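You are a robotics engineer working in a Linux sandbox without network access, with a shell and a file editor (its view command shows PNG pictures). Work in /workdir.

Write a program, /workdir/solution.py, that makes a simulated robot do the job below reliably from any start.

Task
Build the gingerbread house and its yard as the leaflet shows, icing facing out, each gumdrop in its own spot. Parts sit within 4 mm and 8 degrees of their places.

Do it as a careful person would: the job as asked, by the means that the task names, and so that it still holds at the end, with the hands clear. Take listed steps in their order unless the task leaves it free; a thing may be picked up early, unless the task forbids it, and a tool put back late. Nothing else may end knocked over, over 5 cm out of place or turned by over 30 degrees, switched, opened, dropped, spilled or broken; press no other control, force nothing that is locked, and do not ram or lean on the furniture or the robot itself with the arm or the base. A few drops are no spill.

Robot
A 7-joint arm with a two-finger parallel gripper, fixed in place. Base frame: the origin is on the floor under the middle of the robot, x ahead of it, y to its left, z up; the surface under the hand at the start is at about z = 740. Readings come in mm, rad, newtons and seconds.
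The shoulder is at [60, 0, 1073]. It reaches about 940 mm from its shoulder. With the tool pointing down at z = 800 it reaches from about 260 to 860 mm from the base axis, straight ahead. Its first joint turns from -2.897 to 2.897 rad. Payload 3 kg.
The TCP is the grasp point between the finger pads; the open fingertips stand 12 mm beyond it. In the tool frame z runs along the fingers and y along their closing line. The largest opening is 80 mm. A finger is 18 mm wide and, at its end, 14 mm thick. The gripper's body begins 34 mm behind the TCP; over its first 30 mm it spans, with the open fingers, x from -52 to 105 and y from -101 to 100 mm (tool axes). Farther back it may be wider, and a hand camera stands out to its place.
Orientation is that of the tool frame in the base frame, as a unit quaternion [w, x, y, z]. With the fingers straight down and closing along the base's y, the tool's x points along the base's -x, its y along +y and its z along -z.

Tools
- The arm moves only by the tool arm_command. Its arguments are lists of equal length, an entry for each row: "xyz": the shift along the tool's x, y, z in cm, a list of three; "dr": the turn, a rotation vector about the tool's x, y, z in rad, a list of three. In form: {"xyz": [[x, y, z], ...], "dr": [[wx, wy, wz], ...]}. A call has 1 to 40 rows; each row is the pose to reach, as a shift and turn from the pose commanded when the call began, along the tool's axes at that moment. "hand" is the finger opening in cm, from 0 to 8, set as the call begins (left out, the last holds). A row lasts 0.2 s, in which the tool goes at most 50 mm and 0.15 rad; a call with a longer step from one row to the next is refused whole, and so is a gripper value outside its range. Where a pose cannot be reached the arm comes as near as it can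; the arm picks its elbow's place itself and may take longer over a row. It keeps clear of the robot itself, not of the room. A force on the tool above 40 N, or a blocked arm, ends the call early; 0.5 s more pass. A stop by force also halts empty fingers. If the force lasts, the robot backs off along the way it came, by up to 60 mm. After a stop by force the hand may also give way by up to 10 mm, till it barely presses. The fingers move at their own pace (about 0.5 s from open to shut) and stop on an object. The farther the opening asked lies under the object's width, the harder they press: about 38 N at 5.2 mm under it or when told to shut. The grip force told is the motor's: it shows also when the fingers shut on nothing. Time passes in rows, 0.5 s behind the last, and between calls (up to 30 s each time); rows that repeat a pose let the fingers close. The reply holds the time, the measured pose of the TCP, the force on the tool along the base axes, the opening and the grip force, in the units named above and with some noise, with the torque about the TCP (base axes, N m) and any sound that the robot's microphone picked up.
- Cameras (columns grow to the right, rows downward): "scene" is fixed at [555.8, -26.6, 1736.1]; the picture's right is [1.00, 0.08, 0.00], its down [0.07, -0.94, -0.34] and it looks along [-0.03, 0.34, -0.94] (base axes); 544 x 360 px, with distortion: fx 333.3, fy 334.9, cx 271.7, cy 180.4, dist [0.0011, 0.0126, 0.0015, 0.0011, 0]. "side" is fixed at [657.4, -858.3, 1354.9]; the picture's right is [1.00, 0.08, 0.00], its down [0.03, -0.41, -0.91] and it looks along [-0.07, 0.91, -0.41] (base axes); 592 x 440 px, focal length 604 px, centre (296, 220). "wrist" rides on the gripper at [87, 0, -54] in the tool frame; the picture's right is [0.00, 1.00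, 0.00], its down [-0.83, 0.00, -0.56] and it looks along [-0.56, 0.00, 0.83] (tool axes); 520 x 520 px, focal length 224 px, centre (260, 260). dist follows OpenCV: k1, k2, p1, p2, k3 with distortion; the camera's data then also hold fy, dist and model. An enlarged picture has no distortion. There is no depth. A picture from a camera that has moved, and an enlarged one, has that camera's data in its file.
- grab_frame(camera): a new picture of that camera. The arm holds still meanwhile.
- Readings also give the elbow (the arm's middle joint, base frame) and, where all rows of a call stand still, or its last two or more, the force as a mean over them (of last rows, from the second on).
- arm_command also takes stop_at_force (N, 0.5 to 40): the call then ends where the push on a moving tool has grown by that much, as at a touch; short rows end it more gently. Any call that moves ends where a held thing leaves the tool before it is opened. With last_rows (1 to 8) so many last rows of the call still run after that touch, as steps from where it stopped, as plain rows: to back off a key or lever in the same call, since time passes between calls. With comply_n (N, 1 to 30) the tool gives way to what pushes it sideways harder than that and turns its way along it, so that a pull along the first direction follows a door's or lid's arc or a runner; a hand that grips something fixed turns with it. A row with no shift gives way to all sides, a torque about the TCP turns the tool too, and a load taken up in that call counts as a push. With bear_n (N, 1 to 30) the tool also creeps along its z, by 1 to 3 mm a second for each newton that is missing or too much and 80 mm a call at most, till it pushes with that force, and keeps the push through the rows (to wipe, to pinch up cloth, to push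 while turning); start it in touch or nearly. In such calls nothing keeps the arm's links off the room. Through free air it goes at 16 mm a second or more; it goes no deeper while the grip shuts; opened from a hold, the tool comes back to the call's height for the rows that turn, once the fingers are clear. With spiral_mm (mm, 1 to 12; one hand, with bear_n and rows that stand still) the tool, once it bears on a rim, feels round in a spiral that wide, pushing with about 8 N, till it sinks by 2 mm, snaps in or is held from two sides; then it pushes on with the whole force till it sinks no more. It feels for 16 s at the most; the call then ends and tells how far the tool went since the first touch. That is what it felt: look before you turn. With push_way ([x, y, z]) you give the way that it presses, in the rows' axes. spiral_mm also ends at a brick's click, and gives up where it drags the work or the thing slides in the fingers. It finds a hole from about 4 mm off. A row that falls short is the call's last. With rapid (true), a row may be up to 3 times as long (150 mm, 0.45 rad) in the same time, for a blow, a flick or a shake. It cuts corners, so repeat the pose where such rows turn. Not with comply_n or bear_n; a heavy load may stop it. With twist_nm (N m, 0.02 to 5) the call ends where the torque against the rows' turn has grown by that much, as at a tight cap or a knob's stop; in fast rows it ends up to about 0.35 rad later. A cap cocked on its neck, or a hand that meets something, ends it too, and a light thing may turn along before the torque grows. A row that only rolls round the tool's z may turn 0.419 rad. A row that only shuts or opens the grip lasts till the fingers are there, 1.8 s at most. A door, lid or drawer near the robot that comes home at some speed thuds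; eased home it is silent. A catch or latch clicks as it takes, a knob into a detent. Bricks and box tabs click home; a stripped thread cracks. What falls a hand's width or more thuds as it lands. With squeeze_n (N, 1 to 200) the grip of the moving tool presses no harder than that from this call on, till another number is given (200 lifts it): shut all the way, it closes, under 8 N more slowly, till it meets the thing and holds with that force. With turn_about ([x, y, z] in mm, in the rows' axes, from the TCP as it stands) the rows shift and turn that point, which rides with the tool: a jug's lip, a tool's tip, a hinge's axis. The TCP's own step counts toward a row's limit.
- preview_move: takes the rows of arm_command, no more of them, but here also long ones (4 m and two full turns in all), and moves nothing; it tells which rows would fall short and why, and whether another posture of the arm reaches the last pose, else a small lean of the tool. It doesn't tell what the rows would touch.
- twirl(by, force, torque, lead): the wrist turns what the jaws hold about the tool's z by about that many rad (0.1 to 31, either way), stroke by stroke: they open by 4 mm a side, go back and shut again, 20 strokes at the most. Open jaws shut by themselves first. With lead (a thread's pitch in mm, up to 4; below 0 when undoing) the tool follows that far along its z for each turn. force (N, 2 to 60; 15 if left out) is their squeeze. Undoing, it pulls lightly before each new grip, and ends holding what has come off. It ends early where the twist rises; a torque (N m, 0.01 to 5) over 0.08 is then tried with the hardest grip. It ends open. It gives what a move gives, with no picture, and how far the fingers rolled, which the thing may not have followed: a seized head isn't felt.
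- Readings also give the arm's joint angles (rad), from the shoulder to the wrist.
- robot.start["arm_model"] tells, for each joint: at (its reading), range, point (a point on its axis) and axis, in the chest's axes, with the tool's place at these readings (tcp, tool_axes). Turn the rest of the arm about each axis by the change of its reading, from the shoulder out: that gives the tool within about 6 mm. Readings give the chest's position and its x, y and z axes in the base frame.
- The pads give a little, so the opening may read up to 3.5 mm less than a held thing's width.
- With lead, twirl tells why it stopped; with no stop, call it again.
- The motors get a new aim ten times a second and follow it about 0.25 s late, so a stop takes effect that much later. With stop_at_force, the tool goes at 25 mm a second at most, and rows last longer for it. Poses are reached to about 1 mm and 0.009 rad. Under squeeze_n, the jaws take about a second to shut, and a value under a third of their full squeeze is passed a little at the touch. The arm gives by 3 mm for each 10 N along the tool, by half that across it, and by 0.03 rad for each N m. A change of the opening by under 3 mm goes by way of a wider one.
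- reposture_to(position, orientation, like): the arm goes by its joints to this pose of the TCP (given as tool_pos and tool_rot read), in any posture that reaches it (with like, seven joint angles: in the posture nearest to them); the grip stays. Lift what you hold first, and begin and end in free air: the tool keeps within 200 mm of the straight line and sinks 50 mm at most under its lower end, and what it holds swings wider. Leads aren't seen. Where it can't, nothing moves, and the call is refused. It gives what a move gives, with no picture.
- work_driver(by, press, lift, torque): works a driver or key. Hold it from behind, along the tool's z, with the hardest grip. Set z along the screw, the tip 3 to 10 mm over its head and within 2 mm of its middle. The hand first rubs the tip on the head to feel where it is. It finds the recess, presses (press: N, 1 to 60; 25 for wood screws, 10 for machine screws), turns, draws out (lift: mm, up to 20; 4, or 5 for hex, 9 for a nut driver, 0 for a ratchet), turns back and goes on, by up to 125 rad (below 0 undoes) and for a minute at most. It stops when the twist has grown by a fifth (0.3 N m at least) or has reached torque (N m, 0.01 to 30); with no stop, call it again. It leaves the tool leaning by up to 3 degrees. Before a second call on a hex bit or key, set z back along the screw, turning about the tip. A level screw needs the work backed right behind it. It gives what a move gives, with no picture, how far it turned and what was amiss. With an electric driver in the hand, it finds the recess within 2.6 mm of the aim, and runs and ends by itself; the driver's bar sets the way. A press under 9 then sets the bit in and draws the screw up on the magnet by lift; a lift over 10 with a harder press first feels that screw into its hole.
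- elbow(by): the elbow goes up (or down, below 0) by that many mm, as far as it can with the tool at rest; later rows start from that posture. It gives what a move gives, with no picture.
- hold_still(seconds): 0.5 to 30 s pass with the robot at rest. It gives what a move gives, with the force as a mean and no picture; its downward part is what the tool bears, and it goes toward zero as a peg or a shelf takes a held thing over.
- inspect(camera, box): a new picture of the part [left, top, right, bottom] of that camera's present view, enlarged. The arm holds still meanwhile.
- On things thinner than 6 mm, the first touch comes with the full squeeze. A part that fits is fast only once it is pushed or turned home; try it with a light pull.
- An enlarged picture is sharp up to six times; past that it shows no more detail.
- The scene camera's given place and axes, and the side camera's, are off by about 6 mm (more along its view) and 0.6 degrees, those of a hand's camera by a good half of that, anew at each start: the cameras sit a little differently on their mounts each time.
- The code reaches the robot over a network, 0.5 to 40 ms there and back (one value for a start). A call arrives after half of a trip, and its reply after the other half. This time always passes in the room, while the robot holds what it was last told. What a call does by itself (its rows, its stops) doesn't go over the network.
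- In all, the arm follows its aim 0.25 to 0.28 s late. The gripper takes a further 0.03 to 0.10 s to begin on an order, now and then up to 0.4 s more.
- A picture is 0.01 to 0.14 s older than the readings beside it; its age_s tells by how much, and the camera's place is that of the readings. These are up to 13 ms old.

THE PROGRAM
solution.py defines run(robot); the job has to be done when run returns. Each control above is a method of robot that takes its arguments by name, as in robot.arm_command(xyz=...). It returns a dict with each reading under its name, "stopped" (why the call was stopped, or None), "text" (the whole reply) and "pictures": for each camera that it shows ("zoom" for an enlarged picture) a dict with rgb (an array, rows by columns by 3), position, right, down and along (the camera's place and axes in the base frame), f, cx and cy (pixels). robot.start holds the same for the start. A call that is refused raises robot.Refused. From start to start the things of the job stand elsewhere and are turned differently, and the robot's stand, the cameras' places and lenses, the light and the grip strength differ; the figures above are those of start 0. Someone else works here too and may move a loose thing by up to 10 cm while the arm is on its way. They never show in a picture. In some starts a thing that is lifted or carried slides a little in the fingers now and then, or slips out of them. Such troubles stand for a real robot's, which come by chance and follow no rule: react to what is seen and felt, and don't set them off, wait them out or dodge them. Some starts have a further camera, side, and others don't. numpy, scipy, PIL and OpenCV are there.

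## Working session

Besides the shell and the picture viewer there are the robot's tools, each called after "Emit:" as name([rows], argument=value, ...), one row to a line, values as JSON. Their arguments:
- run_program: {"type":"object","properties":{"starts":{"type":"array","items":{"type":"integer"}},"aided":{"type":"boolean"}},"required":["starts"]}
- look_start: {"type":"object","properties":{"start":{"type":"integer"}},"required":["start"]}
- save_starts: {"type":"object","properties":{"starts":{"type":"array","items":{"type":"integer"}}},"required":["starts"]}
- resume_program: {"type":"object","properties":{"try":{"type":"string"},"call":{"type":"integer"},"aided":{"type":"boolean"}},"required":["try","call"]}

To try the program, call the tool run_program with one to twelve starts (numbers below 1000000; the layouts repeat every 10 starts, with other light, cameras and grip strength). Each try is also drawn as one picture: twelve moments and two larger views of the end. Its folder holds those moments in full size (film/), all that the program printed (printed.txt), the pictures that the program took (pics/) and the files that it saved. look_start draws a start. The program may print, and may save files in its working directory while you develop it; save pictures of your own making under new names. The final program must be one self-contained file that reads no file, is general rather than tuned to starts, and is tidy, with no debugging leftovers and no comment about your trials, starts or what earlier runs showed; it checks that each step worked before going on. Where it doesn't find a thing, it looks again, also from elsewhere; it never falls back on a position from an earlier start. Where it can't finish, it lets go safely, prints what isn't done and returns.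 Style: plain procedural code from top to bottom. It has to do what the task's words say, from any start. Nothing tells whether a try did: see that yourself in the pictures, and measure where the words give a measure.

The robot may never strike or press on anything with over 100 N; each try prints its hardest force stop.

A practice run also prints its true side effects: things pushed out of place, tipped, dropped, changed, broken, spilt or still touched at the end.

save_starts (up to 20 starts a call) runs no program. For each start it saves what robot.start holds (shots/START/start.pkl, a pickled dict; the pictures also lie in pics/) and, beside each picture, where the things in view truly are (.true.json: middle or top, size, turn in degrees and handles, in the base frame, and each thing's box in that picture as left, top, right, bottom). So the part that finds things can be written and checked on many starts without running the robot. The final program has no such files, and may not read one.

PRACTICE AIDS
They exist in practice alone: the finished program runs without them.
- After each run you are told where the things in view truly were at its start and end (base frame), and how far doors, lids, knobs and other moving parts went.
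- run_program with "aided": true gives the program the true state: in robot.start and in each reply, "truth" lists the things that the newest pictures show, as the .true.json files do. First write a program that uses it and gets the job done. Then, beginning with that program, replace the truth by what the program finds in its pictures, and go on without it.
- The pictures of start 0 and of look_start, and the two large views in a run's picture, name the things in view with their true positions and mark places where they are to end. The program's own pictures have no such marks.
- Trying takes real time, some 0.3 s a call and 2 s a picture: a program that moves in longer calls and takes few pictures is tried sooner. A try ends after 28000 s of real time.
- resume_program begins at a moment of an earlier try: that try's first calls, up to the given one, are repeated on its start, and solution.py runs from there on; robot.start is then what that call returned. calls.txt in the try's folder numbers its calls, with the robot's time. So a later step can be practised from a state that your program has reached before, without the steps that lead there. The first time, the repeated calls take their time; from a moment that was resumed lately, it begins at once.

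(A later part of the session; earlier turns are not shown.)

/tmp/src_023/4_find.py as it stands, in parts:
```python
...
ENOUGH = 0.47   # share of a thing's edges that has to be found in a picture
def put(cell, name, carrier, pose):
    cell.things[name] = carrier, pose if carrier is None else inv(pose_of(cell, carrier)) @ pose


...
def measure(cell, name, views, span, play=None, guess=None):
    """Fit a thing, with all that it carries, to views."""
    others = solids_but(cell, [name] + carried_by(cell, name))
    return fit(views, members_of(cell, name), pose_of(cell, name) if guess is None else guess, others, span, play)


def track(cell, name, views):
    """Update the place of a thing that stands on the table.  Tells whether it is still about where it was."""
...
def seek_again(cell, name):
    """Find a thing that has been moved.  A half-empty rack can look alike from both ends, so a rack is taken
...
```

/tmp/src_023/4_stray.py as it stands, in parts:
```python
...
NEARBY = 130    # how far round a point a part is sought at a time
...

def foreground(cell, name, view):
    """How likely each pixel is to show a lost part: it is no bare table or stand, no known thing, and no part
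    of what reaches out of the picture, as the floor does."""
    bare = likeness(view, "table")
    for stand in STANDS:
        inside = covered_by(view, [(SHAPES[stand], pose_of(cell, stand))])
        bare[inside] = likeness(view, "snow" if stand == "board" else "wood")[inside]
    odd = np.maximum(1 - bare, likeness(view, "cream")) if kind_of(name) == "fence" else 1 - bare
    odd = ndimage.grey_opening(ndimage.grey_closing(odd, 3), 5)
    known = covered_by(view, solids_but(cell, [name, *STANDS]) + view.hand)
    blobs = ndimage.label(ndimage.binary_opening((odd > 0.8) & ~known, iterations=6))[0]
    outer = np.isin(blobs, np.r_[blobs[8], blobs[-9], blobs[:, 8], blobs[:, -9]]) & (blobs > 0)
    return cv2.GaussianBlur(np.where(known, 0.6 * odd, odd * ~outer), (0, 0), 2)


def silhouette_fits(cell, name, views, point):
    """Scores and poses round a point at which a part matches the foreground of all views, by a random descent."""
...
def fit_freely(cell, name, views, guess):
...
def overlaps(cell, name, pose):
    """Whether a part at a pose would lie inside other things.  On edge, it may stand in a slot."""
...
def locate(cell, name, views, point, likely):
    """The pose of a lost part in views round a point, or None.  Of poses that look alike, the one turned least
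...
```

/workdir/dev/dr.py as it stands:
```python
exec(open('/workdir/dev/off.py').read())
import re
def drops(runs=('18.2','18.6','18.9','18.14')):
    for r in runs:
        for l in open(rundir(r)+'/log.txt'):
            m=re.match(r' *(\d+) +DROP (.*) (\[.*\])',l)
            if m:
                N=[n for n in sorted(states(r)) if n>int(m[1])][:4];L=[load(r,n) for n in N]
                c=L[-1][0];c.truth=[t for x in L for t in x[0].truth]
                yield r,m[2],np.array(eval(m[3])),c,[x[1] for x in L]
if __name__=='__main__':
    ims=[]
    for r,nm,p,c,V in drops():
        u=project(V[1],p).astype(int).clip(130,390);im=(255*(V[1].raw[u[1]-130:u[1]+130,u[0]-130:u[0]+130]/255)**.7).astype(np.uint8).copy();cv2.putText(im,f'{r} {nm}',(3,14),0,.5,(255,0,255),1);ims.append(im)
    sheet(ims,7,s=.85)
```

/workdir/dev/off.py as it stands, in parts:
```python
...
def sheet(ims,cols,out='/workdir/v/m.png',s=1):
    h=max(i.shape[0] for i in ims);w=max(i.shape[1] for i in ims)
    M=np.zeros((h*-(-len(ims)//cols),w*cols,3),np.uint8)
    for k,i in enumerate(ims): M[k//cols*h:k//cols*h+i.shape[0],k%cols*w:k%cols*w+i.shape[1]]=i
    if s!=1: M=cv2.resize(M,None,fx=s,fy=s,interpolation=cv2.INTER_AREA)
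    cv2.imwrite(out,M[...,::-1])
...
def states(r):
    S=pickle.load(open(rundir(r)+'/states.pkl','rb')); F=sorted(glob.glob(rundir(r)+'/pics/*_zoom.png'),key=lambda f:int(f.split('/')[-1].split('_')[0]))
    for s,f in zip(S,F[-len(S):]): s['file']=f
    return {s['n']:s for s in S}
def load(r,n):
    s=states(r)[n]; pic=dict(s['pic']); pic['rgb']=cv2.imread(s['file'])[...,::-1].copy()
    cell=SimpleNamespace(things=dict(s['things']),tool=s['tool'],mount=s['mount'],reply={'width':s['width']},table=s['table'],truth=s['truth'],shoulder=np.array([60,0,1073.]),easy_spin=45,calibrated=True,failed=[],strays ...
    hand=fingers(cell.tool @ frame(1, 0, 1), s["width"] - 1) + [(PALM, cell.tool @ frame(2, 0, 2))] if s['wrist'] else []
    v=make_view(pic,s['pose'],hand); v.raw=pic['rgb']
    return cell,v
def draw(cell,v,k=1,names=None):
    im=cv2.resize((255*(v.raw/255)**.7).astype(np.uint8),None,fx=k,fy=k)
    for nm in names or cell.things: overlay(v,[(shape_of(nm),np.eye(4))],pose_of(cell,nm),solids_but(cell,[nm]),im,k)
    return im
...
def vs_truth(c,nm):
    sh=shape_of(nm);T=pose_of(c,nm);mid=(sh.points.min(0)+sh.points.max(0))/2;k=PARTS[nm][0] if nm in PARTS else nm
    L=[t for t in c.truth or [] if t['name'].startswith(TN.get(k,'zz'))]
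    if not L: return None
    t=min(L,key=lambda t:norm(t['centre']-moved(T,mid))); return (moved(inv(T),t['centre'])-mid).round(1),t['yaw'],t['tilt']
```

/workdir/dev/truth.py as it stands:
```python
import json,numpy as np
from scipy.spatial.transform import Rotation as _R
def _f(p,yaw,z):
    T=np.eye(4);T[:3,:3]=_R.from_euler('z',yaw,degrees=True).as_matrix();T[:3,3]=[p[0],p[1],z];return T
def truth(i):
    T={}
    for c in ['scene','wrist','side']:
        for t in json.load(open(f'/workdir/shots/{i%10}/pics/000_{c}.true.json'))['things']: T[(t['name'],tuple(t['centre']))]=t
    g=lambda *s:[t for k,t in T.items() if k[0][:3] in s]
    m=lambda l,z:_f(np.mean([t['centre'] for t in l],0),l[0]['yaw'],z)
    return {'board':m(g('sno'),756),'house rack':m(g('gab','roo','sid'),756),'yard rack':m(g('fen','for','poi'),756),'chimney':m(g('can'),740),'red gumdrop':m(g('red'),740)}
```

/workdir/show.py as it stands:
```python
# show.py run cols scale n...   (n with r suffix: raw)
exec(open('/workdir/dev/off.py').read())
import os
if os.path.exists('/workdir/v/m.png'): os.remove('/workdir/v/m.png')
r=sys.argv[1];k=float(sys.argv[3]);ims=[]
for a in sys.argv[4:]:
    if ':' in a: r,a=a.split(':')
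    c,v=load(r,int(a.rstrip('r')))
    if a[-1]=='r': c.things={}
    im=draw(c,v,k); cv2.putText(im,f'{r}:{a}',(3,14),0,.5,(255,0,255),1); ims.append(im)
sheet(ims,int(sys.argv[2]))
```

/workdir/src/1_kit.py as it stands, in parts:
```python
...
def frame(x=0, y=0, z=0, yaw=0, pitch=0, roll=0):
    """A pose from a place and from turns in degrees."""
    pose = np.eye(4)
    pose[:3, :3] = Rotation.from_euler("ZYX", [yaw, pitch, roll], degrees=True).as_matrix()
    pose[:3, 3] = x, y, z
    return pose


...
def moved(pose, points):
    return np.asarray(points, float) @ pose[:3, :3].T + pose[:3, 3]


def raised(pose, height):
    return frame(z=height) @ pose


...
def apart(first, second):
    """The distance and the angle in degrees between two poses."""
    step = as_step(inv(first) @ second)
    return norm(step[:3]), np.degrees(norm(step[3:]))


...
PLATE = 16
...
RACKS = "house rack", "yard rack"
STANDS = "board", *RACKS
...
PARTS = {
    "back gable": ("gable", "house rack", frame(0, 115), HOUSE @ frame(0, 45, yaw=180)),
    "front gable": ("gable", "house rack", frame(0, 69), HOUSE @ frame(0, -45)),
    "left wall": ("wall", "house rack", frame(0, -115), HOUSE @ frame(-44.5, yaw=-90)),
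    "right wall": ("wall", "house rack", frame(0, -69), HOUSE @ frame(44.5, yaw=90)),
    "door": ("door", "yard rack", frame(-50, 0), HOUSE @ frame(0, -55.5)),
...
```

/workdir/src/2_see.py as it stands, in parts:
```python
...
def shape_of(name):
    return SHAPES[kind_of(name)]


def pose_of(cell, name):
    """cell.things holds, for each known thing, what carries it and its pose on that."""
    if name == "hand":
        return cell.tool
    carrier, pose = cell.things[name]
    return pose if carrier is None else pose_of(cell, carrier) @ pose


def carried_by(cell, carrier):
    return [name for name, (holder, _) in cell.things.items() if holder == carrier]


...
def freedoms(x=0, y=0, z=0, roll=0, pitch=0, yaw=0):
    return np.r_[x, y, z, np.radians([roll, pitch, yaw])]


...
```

```bash
cd /workdir; python3 lg.py 25.67 322 349 | grep -v "fit roof" | cut -c1-170; python3 - <<'E'
exec(open('/workdir/dev/off.py').read())
print([n for n in states('25.67') if n>322])
E
```

```text
322 . 29 [-82.7 532.8 1030.5] F [0.4 -0.4 0.7] w 39.9 {h4} 
324 . 15 [-3.4 472.4 1029.6] F [-0.8 0.0 -0.2] w 39.9 {h4} 
326 . 16 [57.7 551.6 1030.3] F [0.3 -0.1 -1.9] w 39.9 {h4} 
328 . 15 [-22.5 612.1 1030.2] F [0.4 0.9 -0.5] w 39.9 {h4} 
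329 fit house rack 2 [0.85 0.04 -0.03] share 0.65 
329 >locate left roof _ _ _
329 <locate None
330 . 40 [136.9 560.2 1030.8] F [0.2 -0.7 0.0] w 39.9 {h4}
331 . 3 [140.9 558.7 1030.7] F [0.1 0.3 0.8] w 39.9 {h4} 
333 . 15 [189.4 473.8 1029.4] F [-0.1 -0.6 -0.3] w 39.9 {h4} 
335 . 15 [276.9 522.8 1030.1] F [0.1 0.0 -0.4] w 39.9 {h4} 
337 . 16 [226.5 609.5 1029.5] F [0.4 0.0 0.5] w 39.9 {h4} 
338 fit board 10 [-0.37 0.25 -0.03] share 0.72 
338 >locate left roof _ _ _
338 <locate None
339 . 38 [75.5 706.3 1029.8] F [-0.3 -0.2 -0.1] w 39.9 {h4} 
341 . 2 [74.8 706.6 1029.8] F [0.3 0.6 0.4] w 39.9
342 . reposture_to [75.1 706.1 1030.3] F [0.1 0.3 -0.4] w 39.9 {'position': [75.49999999999999 706.3 1029.8740206742482] 'orientation': [6.112561768714751e-17 0.059015050
343 . 16 [136.6 628.9 1029.6] F [0.7 0.3 0.4] w 39.9 {h4} 
345 . 15 [212.6 689.5 1029.6] F [-0.3 0.0 1.5] w 39.9 {h4} 
347 . 15 [146.1 714.2 1030.2] F [0.3 0.4 1.0] w 39.9 {h4} 
348 >locate left roof _ _ _
348 <locate [-7.6 791.4 793.5 -92.6 59.9 -90.4]
348 <find_stray False
348 >pick left roof
348 <choose None
348 <choose None
348 >let_go
349 . 2 [146.1 714.2 1030.2] F [0.0 0.0 -0.1] w 39.9
349 <let_go None
[323, 325, 327, 329, 332, 334, 336, 338, 340, 344, 346, 348]
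```

```bash
cd /workdir && python3 lg.py 25.67 308 322 | cut -c1-200;  python3 lg.py 25.67 329 329 all | awk 'NR%3==2' | cut -c1-200; python3 show.py 25.67 3 1 323 325 327 329 346 348
```

```text
308 . 2 [128.3 509.5 776.4] F [-1.0 -0.2 0.1] w 17.6 {s5} T[-0.2 -0.1 -0.1] 0
308 <settle True [0.19 -0.22 0.2 0.32 -0.19 0.31] n=0
309 . 5 [127.6 510.2 770.9] F [0.4 -0.3 0.5] w 17.6 {s5} T[-0.1 0.3 0.4] 0
310 . 5 [127.7 510.1 770.0] F [-0.4 -0.5 1.9] w 17.6 {s7} STOP 4 T[-0.1 0.4 0.3] 0 
311 . 3 [127.7 510.2 770.0] F [0.3 0.1 -0.2] w 26.4 {h2.65} T[-0.2 0.4 -0.7] 0 
312 . 6 [128.6 509.2 819.4] F [-0.1 0.3 0.1] w 26.4
313 fit board 10 [-0.42 -0.3 -0.05] share 0.67 
313 fit gumdrop 1 [-0.07 0.1 -0.28 0.13 -0.06 -0.01] share 0.98 
313 >pick left roof
314 <choose left roof cost 0.1 grip [0. 0. 64.5 0. 0. 180. ] board -90.0 True
315 . 33 [-12.5 540.3 870.4] F [0.3 -0.2 -0.9] w 21.7 {h2.1}
316 fit house rack 3 [-0.99 0.24 -0.04] share 0.83 
317 . 2 [-12.3 541.6 853.2] F [-0.1 -0.4 0.1] w 21.7
318 . 12 [-12.9 540.7 810.7] F [-0.1 -0.2 -0.4] w 21.7 {s5}
318 <settle True [-0.2 0.33 -0.33 0.11 -0.12 0.11] n=0
319 . 3 [-12.9 540.7 810.7] F [0.0 0.1 0.1] w 6.5 {h0.0} 
320 . 10 [-12.7 541.5 868.7] F [-0.3 0.4 -0.7] w 0.0 T[0.5 -22.7 -55.1] 36
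320 >place left roof 
321 >find_stray left roof
322 . 29 [-82.7 532.8 1030.5] F [0.4 -0.4 0.7] w 39.9 {h4} 
329 >locate left roof _ _ _
329 fit roof 1 [-0.14 0.18 -0.47 0.03 -0.25 -0.02] share 0.45 -> [-12.4 514.6 785.4 175.9 -4.1 -44.1]
329 fit roof 1 [0.14 0.18 0.47 -0.03 -0.25 0.01] share 0.45 -> [-12.4 514.6 785.4 -4.1 4.1 -135.9]
329 fit roof 1 [-0.01 -0.07 0.05 0.1 -0.03 -0.13] share 0.35 -> [-14.8 517.2 777.8 175. 0. -54.2]
329 fit roof 1 [0.02 -0.08 -0.05 -0.08 -0.03 0.13] share 0.35 -> [-14.8 517.2 777.8 -5. -0. -125.8]
329 fit roof 1 [-0.01 -0.01 0.02 0.09 -0. 0.01] share 0.38 -> [-16.7 504.7 761.4 -5.3 0.8 82.5]
329 fit roof 1 [0.01 -0.01 -0.02 -0.09 0. -0.01] share 0.38 -> [-16.7 504.7 761.4 174.7 -0.8 97.4]
329 fit roof 1 [-0.07 0.18 -0.01 -0.24 -0.04 0. ] share 0.32 -> [-16.5 507.1 767.6 174.5 -0.6 -69.9]
329 fit roof 1 [0.07 0.2 0.01 0.25 -0.04 -0.01] share 0.32 -> [-16.5 507.1 767.6 -5.5 0.6 -110.1]
329 fit roof 1 [-0.08 -0.18 -0.04 -0.07 -0.08 0.26] share 0.26 -> [4.4 515.3 793.1 -110.4 -68.6 -70.9]
329 fit roof 1 [0.08 -0.18 0.04 0.07 -0.07 -0.26] share 0.26 -> [4.4 515.3 793.1 69.6 68.6 -109.1]
329 fit roof 1 [-0.67 -1.93 -0.16 3.56 -1.16 1.33] share 0.39 -> [-14.4 510.9 794.9 -4.4 -0.5 -144.8]
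329 fit roof 1 [0.68 -1.95 0.17 -3.6 -1.17 -1.33] share 0.39 -> [-14.4 510.9 794.9 175.6 0.5 -35.2]
329 fit roof 1 [-0.69 -0.75 -0.45 1.45 0.29 0.31] share 0.21 -> [-14.9 511.6 802.1 173.7 4.2 166.1]
329 fit roof 1 [0.69 -0.75 0.45 -1.45 0.29 -0.31] share 0.21 -> [-14.9 511.6 802.1 -6.3 -4.2 13.9]
329 fit roof 1 [-0.06 -1.11 1.49 -0.63 1.6 -0.56] share 0.31 -> [-13.7 521.8 797.3 171.3 -8.1 137.7]
329 fit roof 1 [0.06 -1.11 -1.5 0.62 1.62 0.54] share 0.31 -> [-13.7 521.8 797.3 -8.7 8.1 42.3]
329 fit roof 1 [0.01 -0. 0. -0. -0. -0. ] share 0.19 -> [-15.5 543.1 848.9 -5.1 0.1 -1.5]
329 fit roof 1 [0.33 -0.97 0.31 -1.44 -1.64 -1.47] share 0.13 -> [-16.6 537.1 789.2 -10.9 -9.8 -0.6]
```

View /workdir/v/m.png

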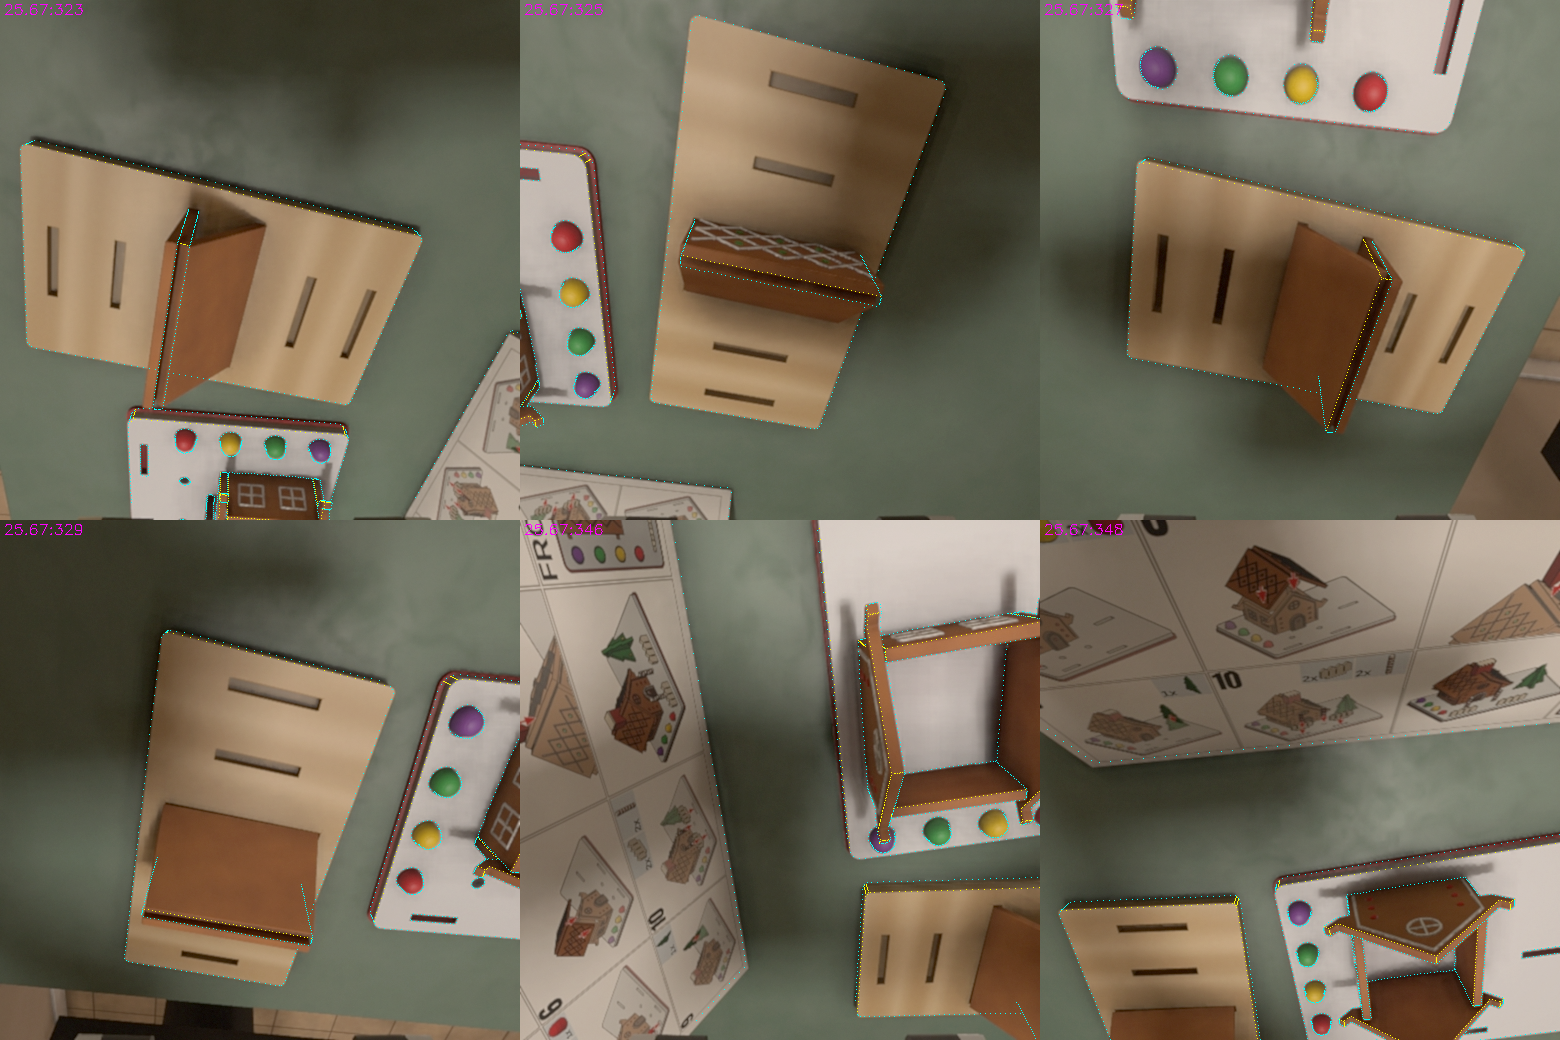

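```bash
cd /workdir && python3 - <<'E'
import glob,re
tot=0
for f in sorted(glob.glob('runs/0*_*/log.txt')):
    L=open(f).read().split('\n');nm=None;pw=80;picks=0
    for i,l in enumerate(L):
        if '>pick' in l: nm=l.split('>pick')[1];picks+=1
        m=re.search(r' w (-?[\d.]+) ',l)
        if m:
            w=float(m[1])
            if w<2 and pw>3 and "'hand'" not in l: print(f[5:16],l.split()[0],nm,'pick#',picks,re.sub(' +',' ',l)[:130])
            pw=w
    if picks>=9: tot+=1
print(tot)
E
cat dev/st.py | head -40
```

```text
017_start11 68  front gable pick# 2  68 . 10 [23.0, 608.8, 896.0] F [0.1, 0.1, 0.1] w 0.1 T[ 5.1 32.6 -63.3] 40
017_start17 319  chimney pick# 12  319 . 10 [321.0, 395.5, 831.0] F [0.2, -0.4, 0.2] w 0.0 STOP stopped in row 10: the held thing left the tool; the commanded pose 
019_start11 1 None pick# 0  1 . 8 [22.7, 608.8, 897.1] F [0.1, -0.1, 1.3] w 0.1 STOP stopped in row 1: the held thing left the tool; the commanded pose is no
020_start20 44  back gable pick# 1  44 . 10 [460.1, 573.0, 896.2] F [-0.1, 0.5, -0.4] w 0.0 STOP stopped in row 10: the held thing left the tool; the commanded pose 
025_start50 504  left wall pick# 5  504 . 8 [427.0, 588.0, 1031.1] F [-0.1, 0.0, 0.1] w 0.0 STOP stopped in row 8: the held thing left the tool; the commanded pose i
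025_start53 463  pointed tree pick# 16  463 . 30 [769.2, 62.5, 1033.4] F [0.0, 3.9, 0.8] w 0.0 STOP stopped in row 8: the held thing left the tool; the commanded pose is
025_start53 502  pointed tree pick# 17  502 . 22 [273.6, 318.8, 1030.0] F [0.2, -1.4, 0.0] w 0.1 STOP stopped in row 9: the held thing left the tool; the commanded pose 
025_start67 320  left roof pick# 12  320 . 10 [-12.7, 541.5, 868.7] F [-0.3, 0.4, -0.7] w 0.0 T[ 0.5 -22.7 -55.1] 36
56
__name__='x'
exec(open('/workdir/dev/dr.py').read())
exec(open('/workdir/dev/plan.py').read())
last=None
for r,nm,p,c,V in drops(sys.argv[1:]):
    if r!=last: found={};last=r
    c.things.update(found)
    pose=locate(c,nm,V,p,[pose_of(c,PARTS[nm][1])@PARTS[nm][2] if PARTS[nm][1] else np.eye(4)])
    if pose is None: print(r,nm,None);continue
    found[nm]=c.things[nm]=None,pose;c.strays.add(nm)
    for o in list(PARTS)[:list(PARTS).index(nm)]: c.things[o]='board',PARTS[o][3];c.done.append(o)
    t=time.time();L=grips_for(c,nm)
    try: q=choose(c,L);q=f'rank {q.rank} cost {q.cost:.0f} {P(q.grip)} w {q.width}'
    except RuntimeError: q='NONE'
    print(r,nm,round(norm(vs_truth(c,nm)[0]),1),'tilt',round(np.degrees(np.arccos(pose[2,2]))),len(L),q,round(time.time()-t),flush=True)
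```

```bash
cd /workdir && python3 lg.py 25.50 99 290 | grep -v "fit wall\|fit house\|settle\|{s5} T\|INHAND \[-\?0.[01]" | cut -c1-150 | head -90
```

```text
99 . 3 [305.7 402.5 873.0] F [-0.7 0.5 0.5] w 0.0 {h0.0} T[-2.1 26.4 -74.5] 50 
99 DROP left wall
99 >place left wall 
100 >find_stray left wall
101 . 29 [248.4 434.5 1029.4] F [0.0 0.0 0.5] w 40.0 {h4} 
103 . 15 [269.1 339.4 1030.7] F [0.3 -0.3 -0.6] w 40.0 {h4} 
105 . 16 [366.9 361.4 1028.6] F [0.2 0.4 0.4] w 40.0 {h4} 
107 . 15 [344.7 458.9 1029.7] F [0.2 0.5 -1.3] w 40.0 {h4} 
108 >locate left wall _ _ _
108 <locate None
109 . 40 [483.5 451.4 1031.1] F [-1.3 0.4 0.3] w 40.0 {h4}
110 . 2 [483.5 451.5 1031.3] F [0.2 -0.8 -0.4] w 40.0 {h4} 
112 . 15 [473.9 352.6 1028.9] F [0.0 -0.6 0.5] w 40.0 {h4} 
114 . 16 [574.3 345.4 1030.1] F [0.6 -0.3 0.2] w 40.0 {h4} 
116 . 15 [581.1 443.6 1030.4] F [0.6 0.2 0.6] w 40.0 {h4} 
117 fit board 3 [-0.08 0.1 -0.04] share 0.83 
117 >locate left wall _ _ _
117 <locate None
118 . 38 [407.7 596.6 1028.5] F [0.4 0.3 -0.2] w 40.0 {h4} 
120 . 2 [407.6 596.3 1029.8] F [0.2 -0.9 0.1] w 40.0
121 . reposture_to [407.9 596.1 1029.6] F [-0.1 0.7 0.9] w 40.0 {'position': [407.7 596.6000000000001 1029.8134781127042] 'orientation': [5.8253363418
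122 . 15 [422.4 498.0 1030.2] F [-0.5 0.3 -0.4] w 40.0 {h4} 
124 . 15 [520.4 513.8 1030.4] F [1.1 0.7 -0.8] w 40.0 {h4} 
126 . 15 [483.7 582.7 1029.2] F [0.4 0.5 0.1] w 40.0 {h4} 
127 >locate left wall _ _ _
127 <locate None
128 . 38 [242.5 645.0 1029.6] F [0.2 -0.3 0.1] w 40.0 {h4} 
130 . 16 [281.1 554.9 1030.5] F [0.5 -0.3 0.6] w 40.0 {h4} 
132 . 16 [372.6 593.7 1029.3] F [0.4 0.0 -0.2] w 40.0 {h4} 
134 . 16 [326.7 667.8 1030.0] F [0.3 -0.8 0.0] w 40.0 {h4} 
135 >locate left wall _ _ _
135 <locate None
136 . 38 [82.2 565.8 1029.6] F [0.2 -0.1 0.0] w 40.0 {h4} 
138 . 15 [140.0 485.9 1030.2] F [0.7 0.7 0.4] w 40.0 {h4} 
140 . 16 [220.3 542.7 1029.2] F [0.4 -0.1 0.3] w 40.0 {h4} 
142 . 16 [162.5 623.7 1030.8] F [-0.1 0.6 0.3] w 40.0 {h4} 
143 >locate left wall _ _ _
143 <locate [312.3 460.9 785.8 -132.4 82.7 -69.7]
143 <find_stray False
143 >pick left wall
143 <choose None
144 <choose left wall cost 12.2 grip [-42.8 0. 44. 0. -60. 180. ] house rack 0.0 False
145 . 28 [342.7 430.3 888.3] F [-0.3 0.2 -0.1] w 21.0 {h2.1}
146 . 2 [339.8 428.0 872.1] F [0.3 0.9 -0.5] w 21.0
147 . 12 [336.6 425.3 830.2] F [0.2 -0.2 -0.9] w 21.0 {s5}
148 . 3 [336.6 425.3 830.2] F [-0.4 -0.7 0.0] w 0.0 {h0.0} 
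149 . 3 [336.6 425.3 830.2] F [-0.7 -0.5 -0.3] w 21.1 {h2.1} 
150 . 4 [342.5 429.2 889.6] F [0.2 0.3 0.3] w 21.1
150 >find_stray left wall
151 . 26 [249.4 493.3 1030.0] F [-0.5 0.2 0.0] w 40.1 {h4} 
153 . 15 [278.7 400.1 1029.5] F [0.2 -1.1 -0.3] w 40.1 {h4} 
155 . 16 [374.2 427.0 1030.0] F [0.5 0.2 0.2] w 40.1 {h4} 
157 . 15 [346.2 523.0 1030.2] F [0.2 -0.5 -0.3] w 40.1 {h4} 
158 >locate left wall _ _ _
158 <locate None
159 . 40 [483.8 509.8 1030.2] F [-0.9 1.0 -0.3] w 40.1 {h4}
160 . 2 [483.7 509.7 1030.0] F [0.1 0.1 0.0] w 40.1 {h4} 
162 . 2 [483.7 509.7 1030.0] F [0.1 0.6 0.1] w 40.1
163 . reposture_to [483.6 509.5 1029.7] F [-0.3 -0.8 -0.1] w 40.1 {'position': [483.69999999999993 509.70000000000005 1029.8134781127042] 'orientation
164 . 16 [483.3 412.5 1029.8] F [1.0 0.4 -0.3] w 40.1 {h4} 
166 . 15 [582.6 410.7 1029.6] F [0.4 0.0 -0.3] w 40.1 {h4} 
168 . 16 [575.1 501.9 1029.4] F [0.3 -0.3 -0.1] w 40.1 {h4} 
169 >locate left wall _ _ _
169 <locate None
170 . 38 [398.9 634.3 1030.4] F [-0.2 -0.7 -0.4] w 40.1 {h4} 
172 . 15 [429.6 559.0 1029.1] F [-1.8 0.4 -0.5] w 40.1 {h4} 
174 . 16 [511.8 560.3 1029.9] F [-0.2 0.4 0.0] w 40.1 {h4} 
176 . 15 [457.5 600.2 1030.0] F [0.8 0.1 -0.6] w 40.1 {h4} 
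177 >locate left wall _ _ _
177 <locate None
178 . 38 [244.2 695.8 1029.6] F [-0.9 0.1 0.3] w 40.1 {h4} 
180 . 15 [287.9 616.4 1029.9] F [-0.2 0.3 0.6] w 40.1 {h4} 
182 . 16 [373.2 647.2 1030.0] F [0.6 -0.1 0.0] w 40.1 {h4} 
184 . 16 [309.6 675.4 1029.5] F [-0.1 0.1 -0.3] w 40.1 {h4} 
185 >locate left wall _ _ _
185 <locate None
186 . 38 [86.5 628.0 1031.2] F [0.4 0.2 0.4] w 40.1 {h4} 
188 . 16 [145.7 547.9 1029.3] F [-0.2 0.1 -0.4] w 40.1 {h4} 
190 . 15 [225.5 607.2 1029.9] F [-0.8 0.0 -0.3] w 40.1 {h4} 
192 . 15 [166.7 685.5 1029.5] F [-0.1 -0.1 0.1] w 40.1 {h4} 
193 >locate left wall _ _ _
193 <locate None
194 . 39 [22.7 465.7 1029.4] F [-0.2 0.5 0.9] w 40.1 {h4} 
196 . 15 [85.8 390.8 1030.1] F [0.1 -0.4 0.3] w 40.1 {h4} 
198 . 16 [160.6 456.6 1028.6] F [0.4 0.2 -0.7] w 40.1 {h4} 
200 . 15 [96.6 530.7 1030.1] F [0.7 0.3 0.0] w 40.1 {h4} 
201 >locate left wall _ _ _
201 <locate [308.1 460. 781.9 -159.3 85.6 -97.4]
201 <find_stray False
201 <choose None
```

```bash
cd /workdir && cat > dev/lc.py <<'E'
exec(open('/workdir/dev/off.py').read())
import re
def loc_cases(runs):
    out=[]
    for d in sorted(sum([glob.glob(f'/workdir/runs/{r:03d}_*') for r in runs],[])):
        r=f"{int(d.split('/')[-1][:3])}.{d.split('start')[1]}";pics=[];k=0
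        for l in open(d+'/log.txt'):
            if '>find_stray' in l: k=0
            if 'PIC wrist' in l: pics.append(int(l.split()[0]))
            if '>locate' in l: out.append((r,re.search(r'>locate (\D+?) _',l)[1],pics[-4:],k));k+=1
    return out
def setup(case):
    r,nm,ns,k=case
    V=[load(r,n)[1] for n in ns];c=load(r,ns[-1])[0]
    pts=[moved(states(r)[n]['tool'],(-70,0,0)) for n in ns];p=np.r_[np.median(pts,0)[:2],c.table+PLATE]
    c.things.pop(nm,None)
    for st in STANDS:
        if norm(pose_of(c,st)[:3,3]-p)<1.2*NEARBY: track(c,st,V)
    home=pose_of(c,PARTS[nm][1])@PARTS[nm][2] if PARTS[nm][1] else frame(*p)
    return c,V,p,[raised(home,50),home]
def judge(c,nm,pose):
    if pose is None: return 'None'
    c.things[nm]=None,pose;t=vs_truth(c,nm);del c.things[nm]
    tl=np.degrees(np.arccos(pose[2,2]))
    return f'err {norm(t[0]):.1f} tilt {tl:.0f}/{t[2]}' if t else 'no truth'
if __name__=='__main__':
    C=[x for x in loc_cases([int(a) for a in sys.argv[1].split(',')]) if x[3]==0 or len(sys.argv)>3]
    C=[x for x in C if not (x[0]=='20.20' and x[2][0]>700) and 'gumdrop' not in x[1]]
    for case in C[int(sys.argv[2])::2]:
        c,V,p,likely=setup(case);t=time.time()
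        pose=locate(c,case[1],V,p,likely)
        print(case[0],case[1],case[2][-1],case[3],judge(c,case[1],pose),'share',pose is not None and round(fit_freely(c,case[1],V,pose)[1],2),round(time.time()-t),flush=True)
E
export OMP_NUM_THREADS=1; time (python3 dev/lc.py 25 0 > /tmp/a & python3 dev/lc.py 25 1 >/tmp/b; wait; sort /tmp/a /tmp/b); python3 show.py 25.50 2 1.3 102 104 106 108
```

```text
25.50 left wall 108 0 None share False 7
25.50 left wall 158 0 None share False 7
25.50 left wall 220 0 err 0.4 tilt 90/90 share 0.72 7
25.50 left wall 235 0 err 1.0 tilt 91/90 share 0.74 7
25.51 left fence 489 0 err 0.8 tilt 1/0 share 0.61 8
25.51 left stick 417 0 None share False 6
25.51 pointed tree 373 0 err 0.5 tilt 0/0 share 0.67 8
25.53 chimney 387 0 err 0.2 tilt 0/0 share 0.83 8
25.53 pointed tree 454 0 err 0.8 tilt 104/104 share 0.69 9
25.53 pointed tree 472 0 err 0.9 tilt 90/90 share 0.78 9
25.53 pointed tree 513 0 err 0.5 tilt 90/90 share 0.76 9
25.60 right stick 467 0 err 1.6 tilt 92/90 share 0.57 6
25.60 right wall 130 0 err 0.6 tilt 8/8 share 0.81 8
25.61 chimney 448 0 err 1.2 tilt 89/90 share 0.76 8
25.61 front gable 93 0 err 0.3 tilt 90/90 share 0.68 9
25.61 right stick 597 0 err 0.5 tilt 90/90 share 0.58 6
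25.62 back gable 57 0 err 0.4 tilt 0/0 share 0.74 9
25.62 front gable 102 0 err 0.6 tilt 32/33 share 0.7 10
25.62 front gable 115 0 err 0.5 tilt 32/33 share 0.69 10
25.62 front gable 130 0 err 0.4 tilt 32/33 share 0.71 10
25.62 right wall 207 0 err 0.6 tilt 90/90 share 0.77 9
25.63 right fence 523 0 err 1.1 tilt 92/90 share 0.72 8
25.63 right wall 128 0 err 0.8 tilt 0/0 share 0.87 9
25.66 left roof 321 0 err 0.4 tilt 90/90 share 0.83 9
25.67 left roof 329 0 None share False 9
25.68 door 203 0 err 0.4 tilt 12/11 share 0.74 7
25.68 left roof 377 0 err 0.6 tilt 90/90 share 0.77 8
25.68 left wall 106 0 err 0.6 tilt 9/8 share 0.78 8
25.68 right wall 157 0 err 0.7 tilt 0/0 share 0.87 8
25.69 right wall 137 0 err 0.4 tilt 91/90 share 0.74 7
25.74 door 174 0 err 1.5 tilt 1/0 share 0.71 7
25.74 left fence 546 0 err 0.6 tilt 1/0 share 0.6 8
25.74 pointed tree 439 0 err 0.4 tilt 0/0 share 0.71 8
real	2m22.561s
user	4m34.100s
sys	0m0.913s
```

View /workdir/v/m.png

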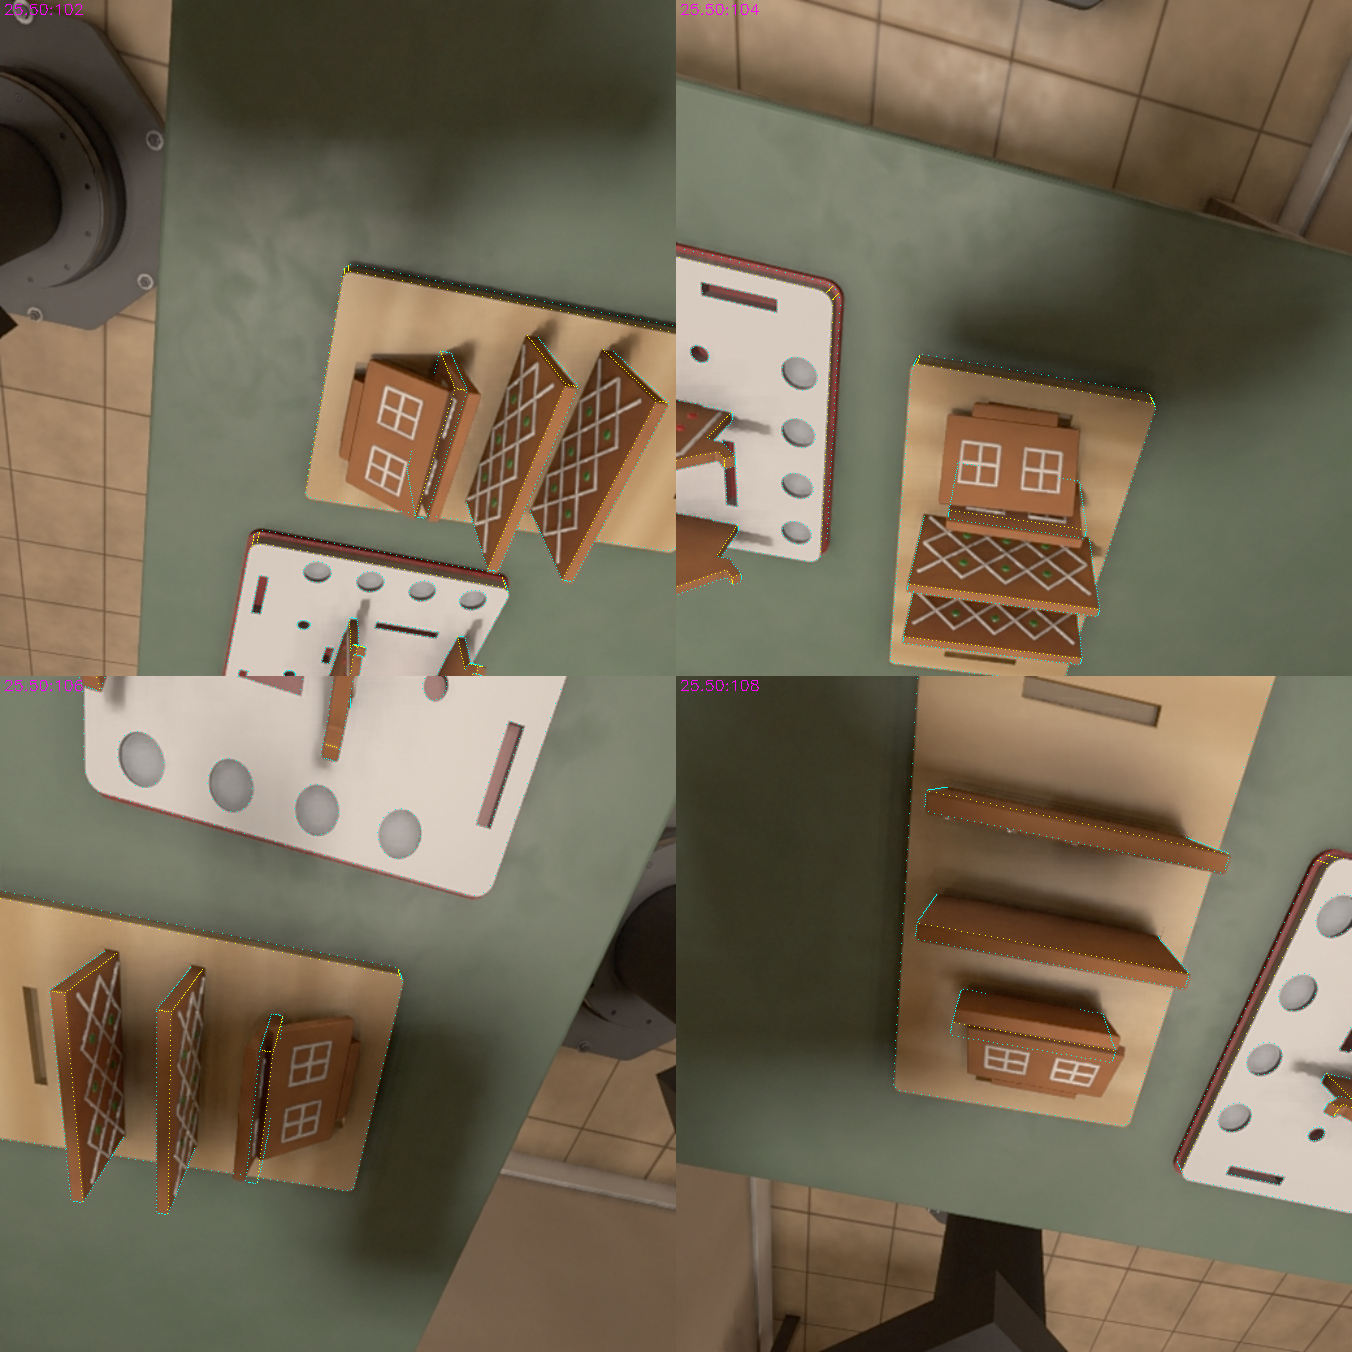

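```bash
cd /workdir && python3 - <<'E'
p='src/4_stray.py';s=open(p).read()
s=s.replace('''def foreground(cell''','''def track_surroundings(cell, point, views):
    """Update the stands near a point, and the parts in the racks, which a falling part can tip in their slots."""
    for stand in STANDS:
        if norm(pose_of(cell, stand)[:3, 3] - point) < 1.2 * NEARBY and not track(cell, stand, views):
            seek_again(cell, stand)
    for name, (_, rack, slot, _) in PARTS.items():
        if rack and name in carried_by(cell, rack) and name not in cell.strays:
            upright_pose = pose_of(cell, rack) @ slot
            if norm(upright_pose[:3, 3] - point) < NEARBY:
                pose, share = measure(cell, name, views, freedoms(y=1.5, roll=9), guess=upright_pose)
                put(cell, name, rack, pose if share > ENOUGH and apart(pose, upright_pose)[1] > 2 else upright_pose)


def foreground(cell''')
s=s.replace('''        for stand in STANDS:
            if norm(pose_of(cell, stand)[:3, 3] - point) < 1.2 * NEARBY and not track(cell, stand, views):
                seek_again(cell, stand)
        pose = locate''','''        track_surroundings(cell, point, views)
        pose = locate''')
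open(p,'w').write(s)
p='dev/lc.py';s=open(p).read()
s=s.replace('''    for st in STANDS:
        if norm(pose_of(c,st)[:3,3]-p)<1.2*NEARBY: track(c,st,V)
''','''    globals()['seek_again']=lambda *a:None; track_surroundings(c,p,V)
''')
open(p,'w').write(s)
E
cat > /tmp/t.py <<'E'
__name__='x'
exec(open('/workdir/dev/lc.py').read())
C={(x[0],x[2][-1]):x for x in loc_cases([25])}
ims=[]
for key in (('25.50',108),('25.67',329),('25.51',417)):
    case=C[key];c,V,p,likely=setup(case);nm=case[1]
    for o in PARTS:
        if o in c.things and c.things[o][0] in RACKS and not np.allclose(c.things[o][1],PARTS[o][2]): print(o,D(PARTS[o][2],c.things[o][1]))
    for sc,g in list(itertools.islice(silhouette_fits(c,nm,V,p),16))[::2]:
        pose,sh=max((fit_freely(c,nm,V,g@f) for f in (np.eye(4),frame(z=shape_of(nm).low[2]+shape_of(nm).high[2],pitch=180))),key=lambda x:x[1])
        print(key,round(sc,2),judge(c,nm,g),overlaps(c,nm,g),'->',round(sh,2),judge(c,nm,pose))
    ims+=[np.repeat((255*foreground(c,nm,v))[...,None],3,2).astype(np.uint8) for v in V]
ims+=[draw(c,v) for v in V]
sheet(ims,4,s=.7)
E
OMP_NUM_THREADS=1 python3 /tmp/t.py
```

```text
right wall [ 0.   -0.01  0.1  -8.51 -0.   -0.  ]
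('25.50', 108) 0.71 err 0.9 tilt 50/50 False -> 0.75 err 0.7 tilt 50/50
('25.50', 108) 0.67 err 10.9 tilt 77/50 False -> 0.39 err 12.2 tilt 74/50
('25.50', 108) 0.64 err 4.7 tilt 64/50 False -> 0.35 err 6.7 tilt 64/50
('25.50', 108) 0.62 err 14.2 tilt 95/50 False -> 0.3 err 10.7 tilt 87/50
('25.50', 108) 0.61 err 20.7 tilt 101/50 True -> 0.44 err 22.6 tilt 96/50
('25.50', 108) 0.59 err 8.8 tilt 71/50 False -> 0.21 err 15.3 tilt 113/50
('25.50', 108) 0.59 err 7.8 tilt 61/50 False -> 0.21 err 12.8 tilt 62/50
('25.50', 108) 0.57 err 11.0 tilt 78/50 False -> 0.32 err 9.0 tilt 75/50
right roof [ 0.    0.34 -0.12  4.87  0.    0.  ]
('25.67', 329) 0.68 err 4.9 tilt 45/36 True -> 0.51 err 5.8 tilt 136/36
('25.67', 329) 0.6 err 5.7 tilt 150/36 True -> 0.74 err 0.2 tilt 35/36
('25.67', 329) 0.59 err 11.7 tilt 40/36 False -> 0.74 err 0.2 tilt 145/36
('25.67', 329) 0.55 err 29.6 tilt 90/5 False -> 0.34 err 30.3 tilt 85/5
('25.67', 329) 0.54 err 17.1 tilt 64/36 False -> 0.37 err 21.2 tilt 116/36
('25.67', 329) 0.53 err 19.0 tilt 88/36 False -> 0.19 err 22.5 tilt 86/36
('25.67', 329) 0.51 err 27.3 tilt 87/36 False -> 0.31 err 26.0 tilt 91/36
('25.67', 329) 0.51 err 14.2 tilt 167/36 False -> 0.32 err 17.5 tilt 13/36
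left fence [ 0.    1.91  0.07  5.25 -0.   -0.  ]
('25.51', 417) 0.73 err 1.5 tilt 89/90 False -> 0.48 err 0.8 tilt 92/90
('25.51', 417) 0.65 err 191.2 tilt 90/90 False -> 0.85 err 194.6 tilt 90/90
('25.51', 417) 0.65 err 186.7 tilt 91/90 False -> 0.87 err 190.3 tilt 90/90
('25.51', 417) 0.64 err 187.8 tilt 92/90 False -> 0.87 err 191.6 tilt 90/90
('25.51', 417) 0.62 err 188.8 tilt 86/90 False -> 0.85 err 191.8 tilt 90/90
('25.51', 417) 0.61 err 2.1 tilt 116/90 True -> 0.54 err 0.9 tilt 95/90
('25.51', 417) 0.6 err 7.6 tilt 115/90 False -> 0.46 err 6.9 tilt 67/90
('25.51', 417) 0.59 err 187.4 tilt 88/90 False -> 0.86 err 193.1 tilt 91/90
```

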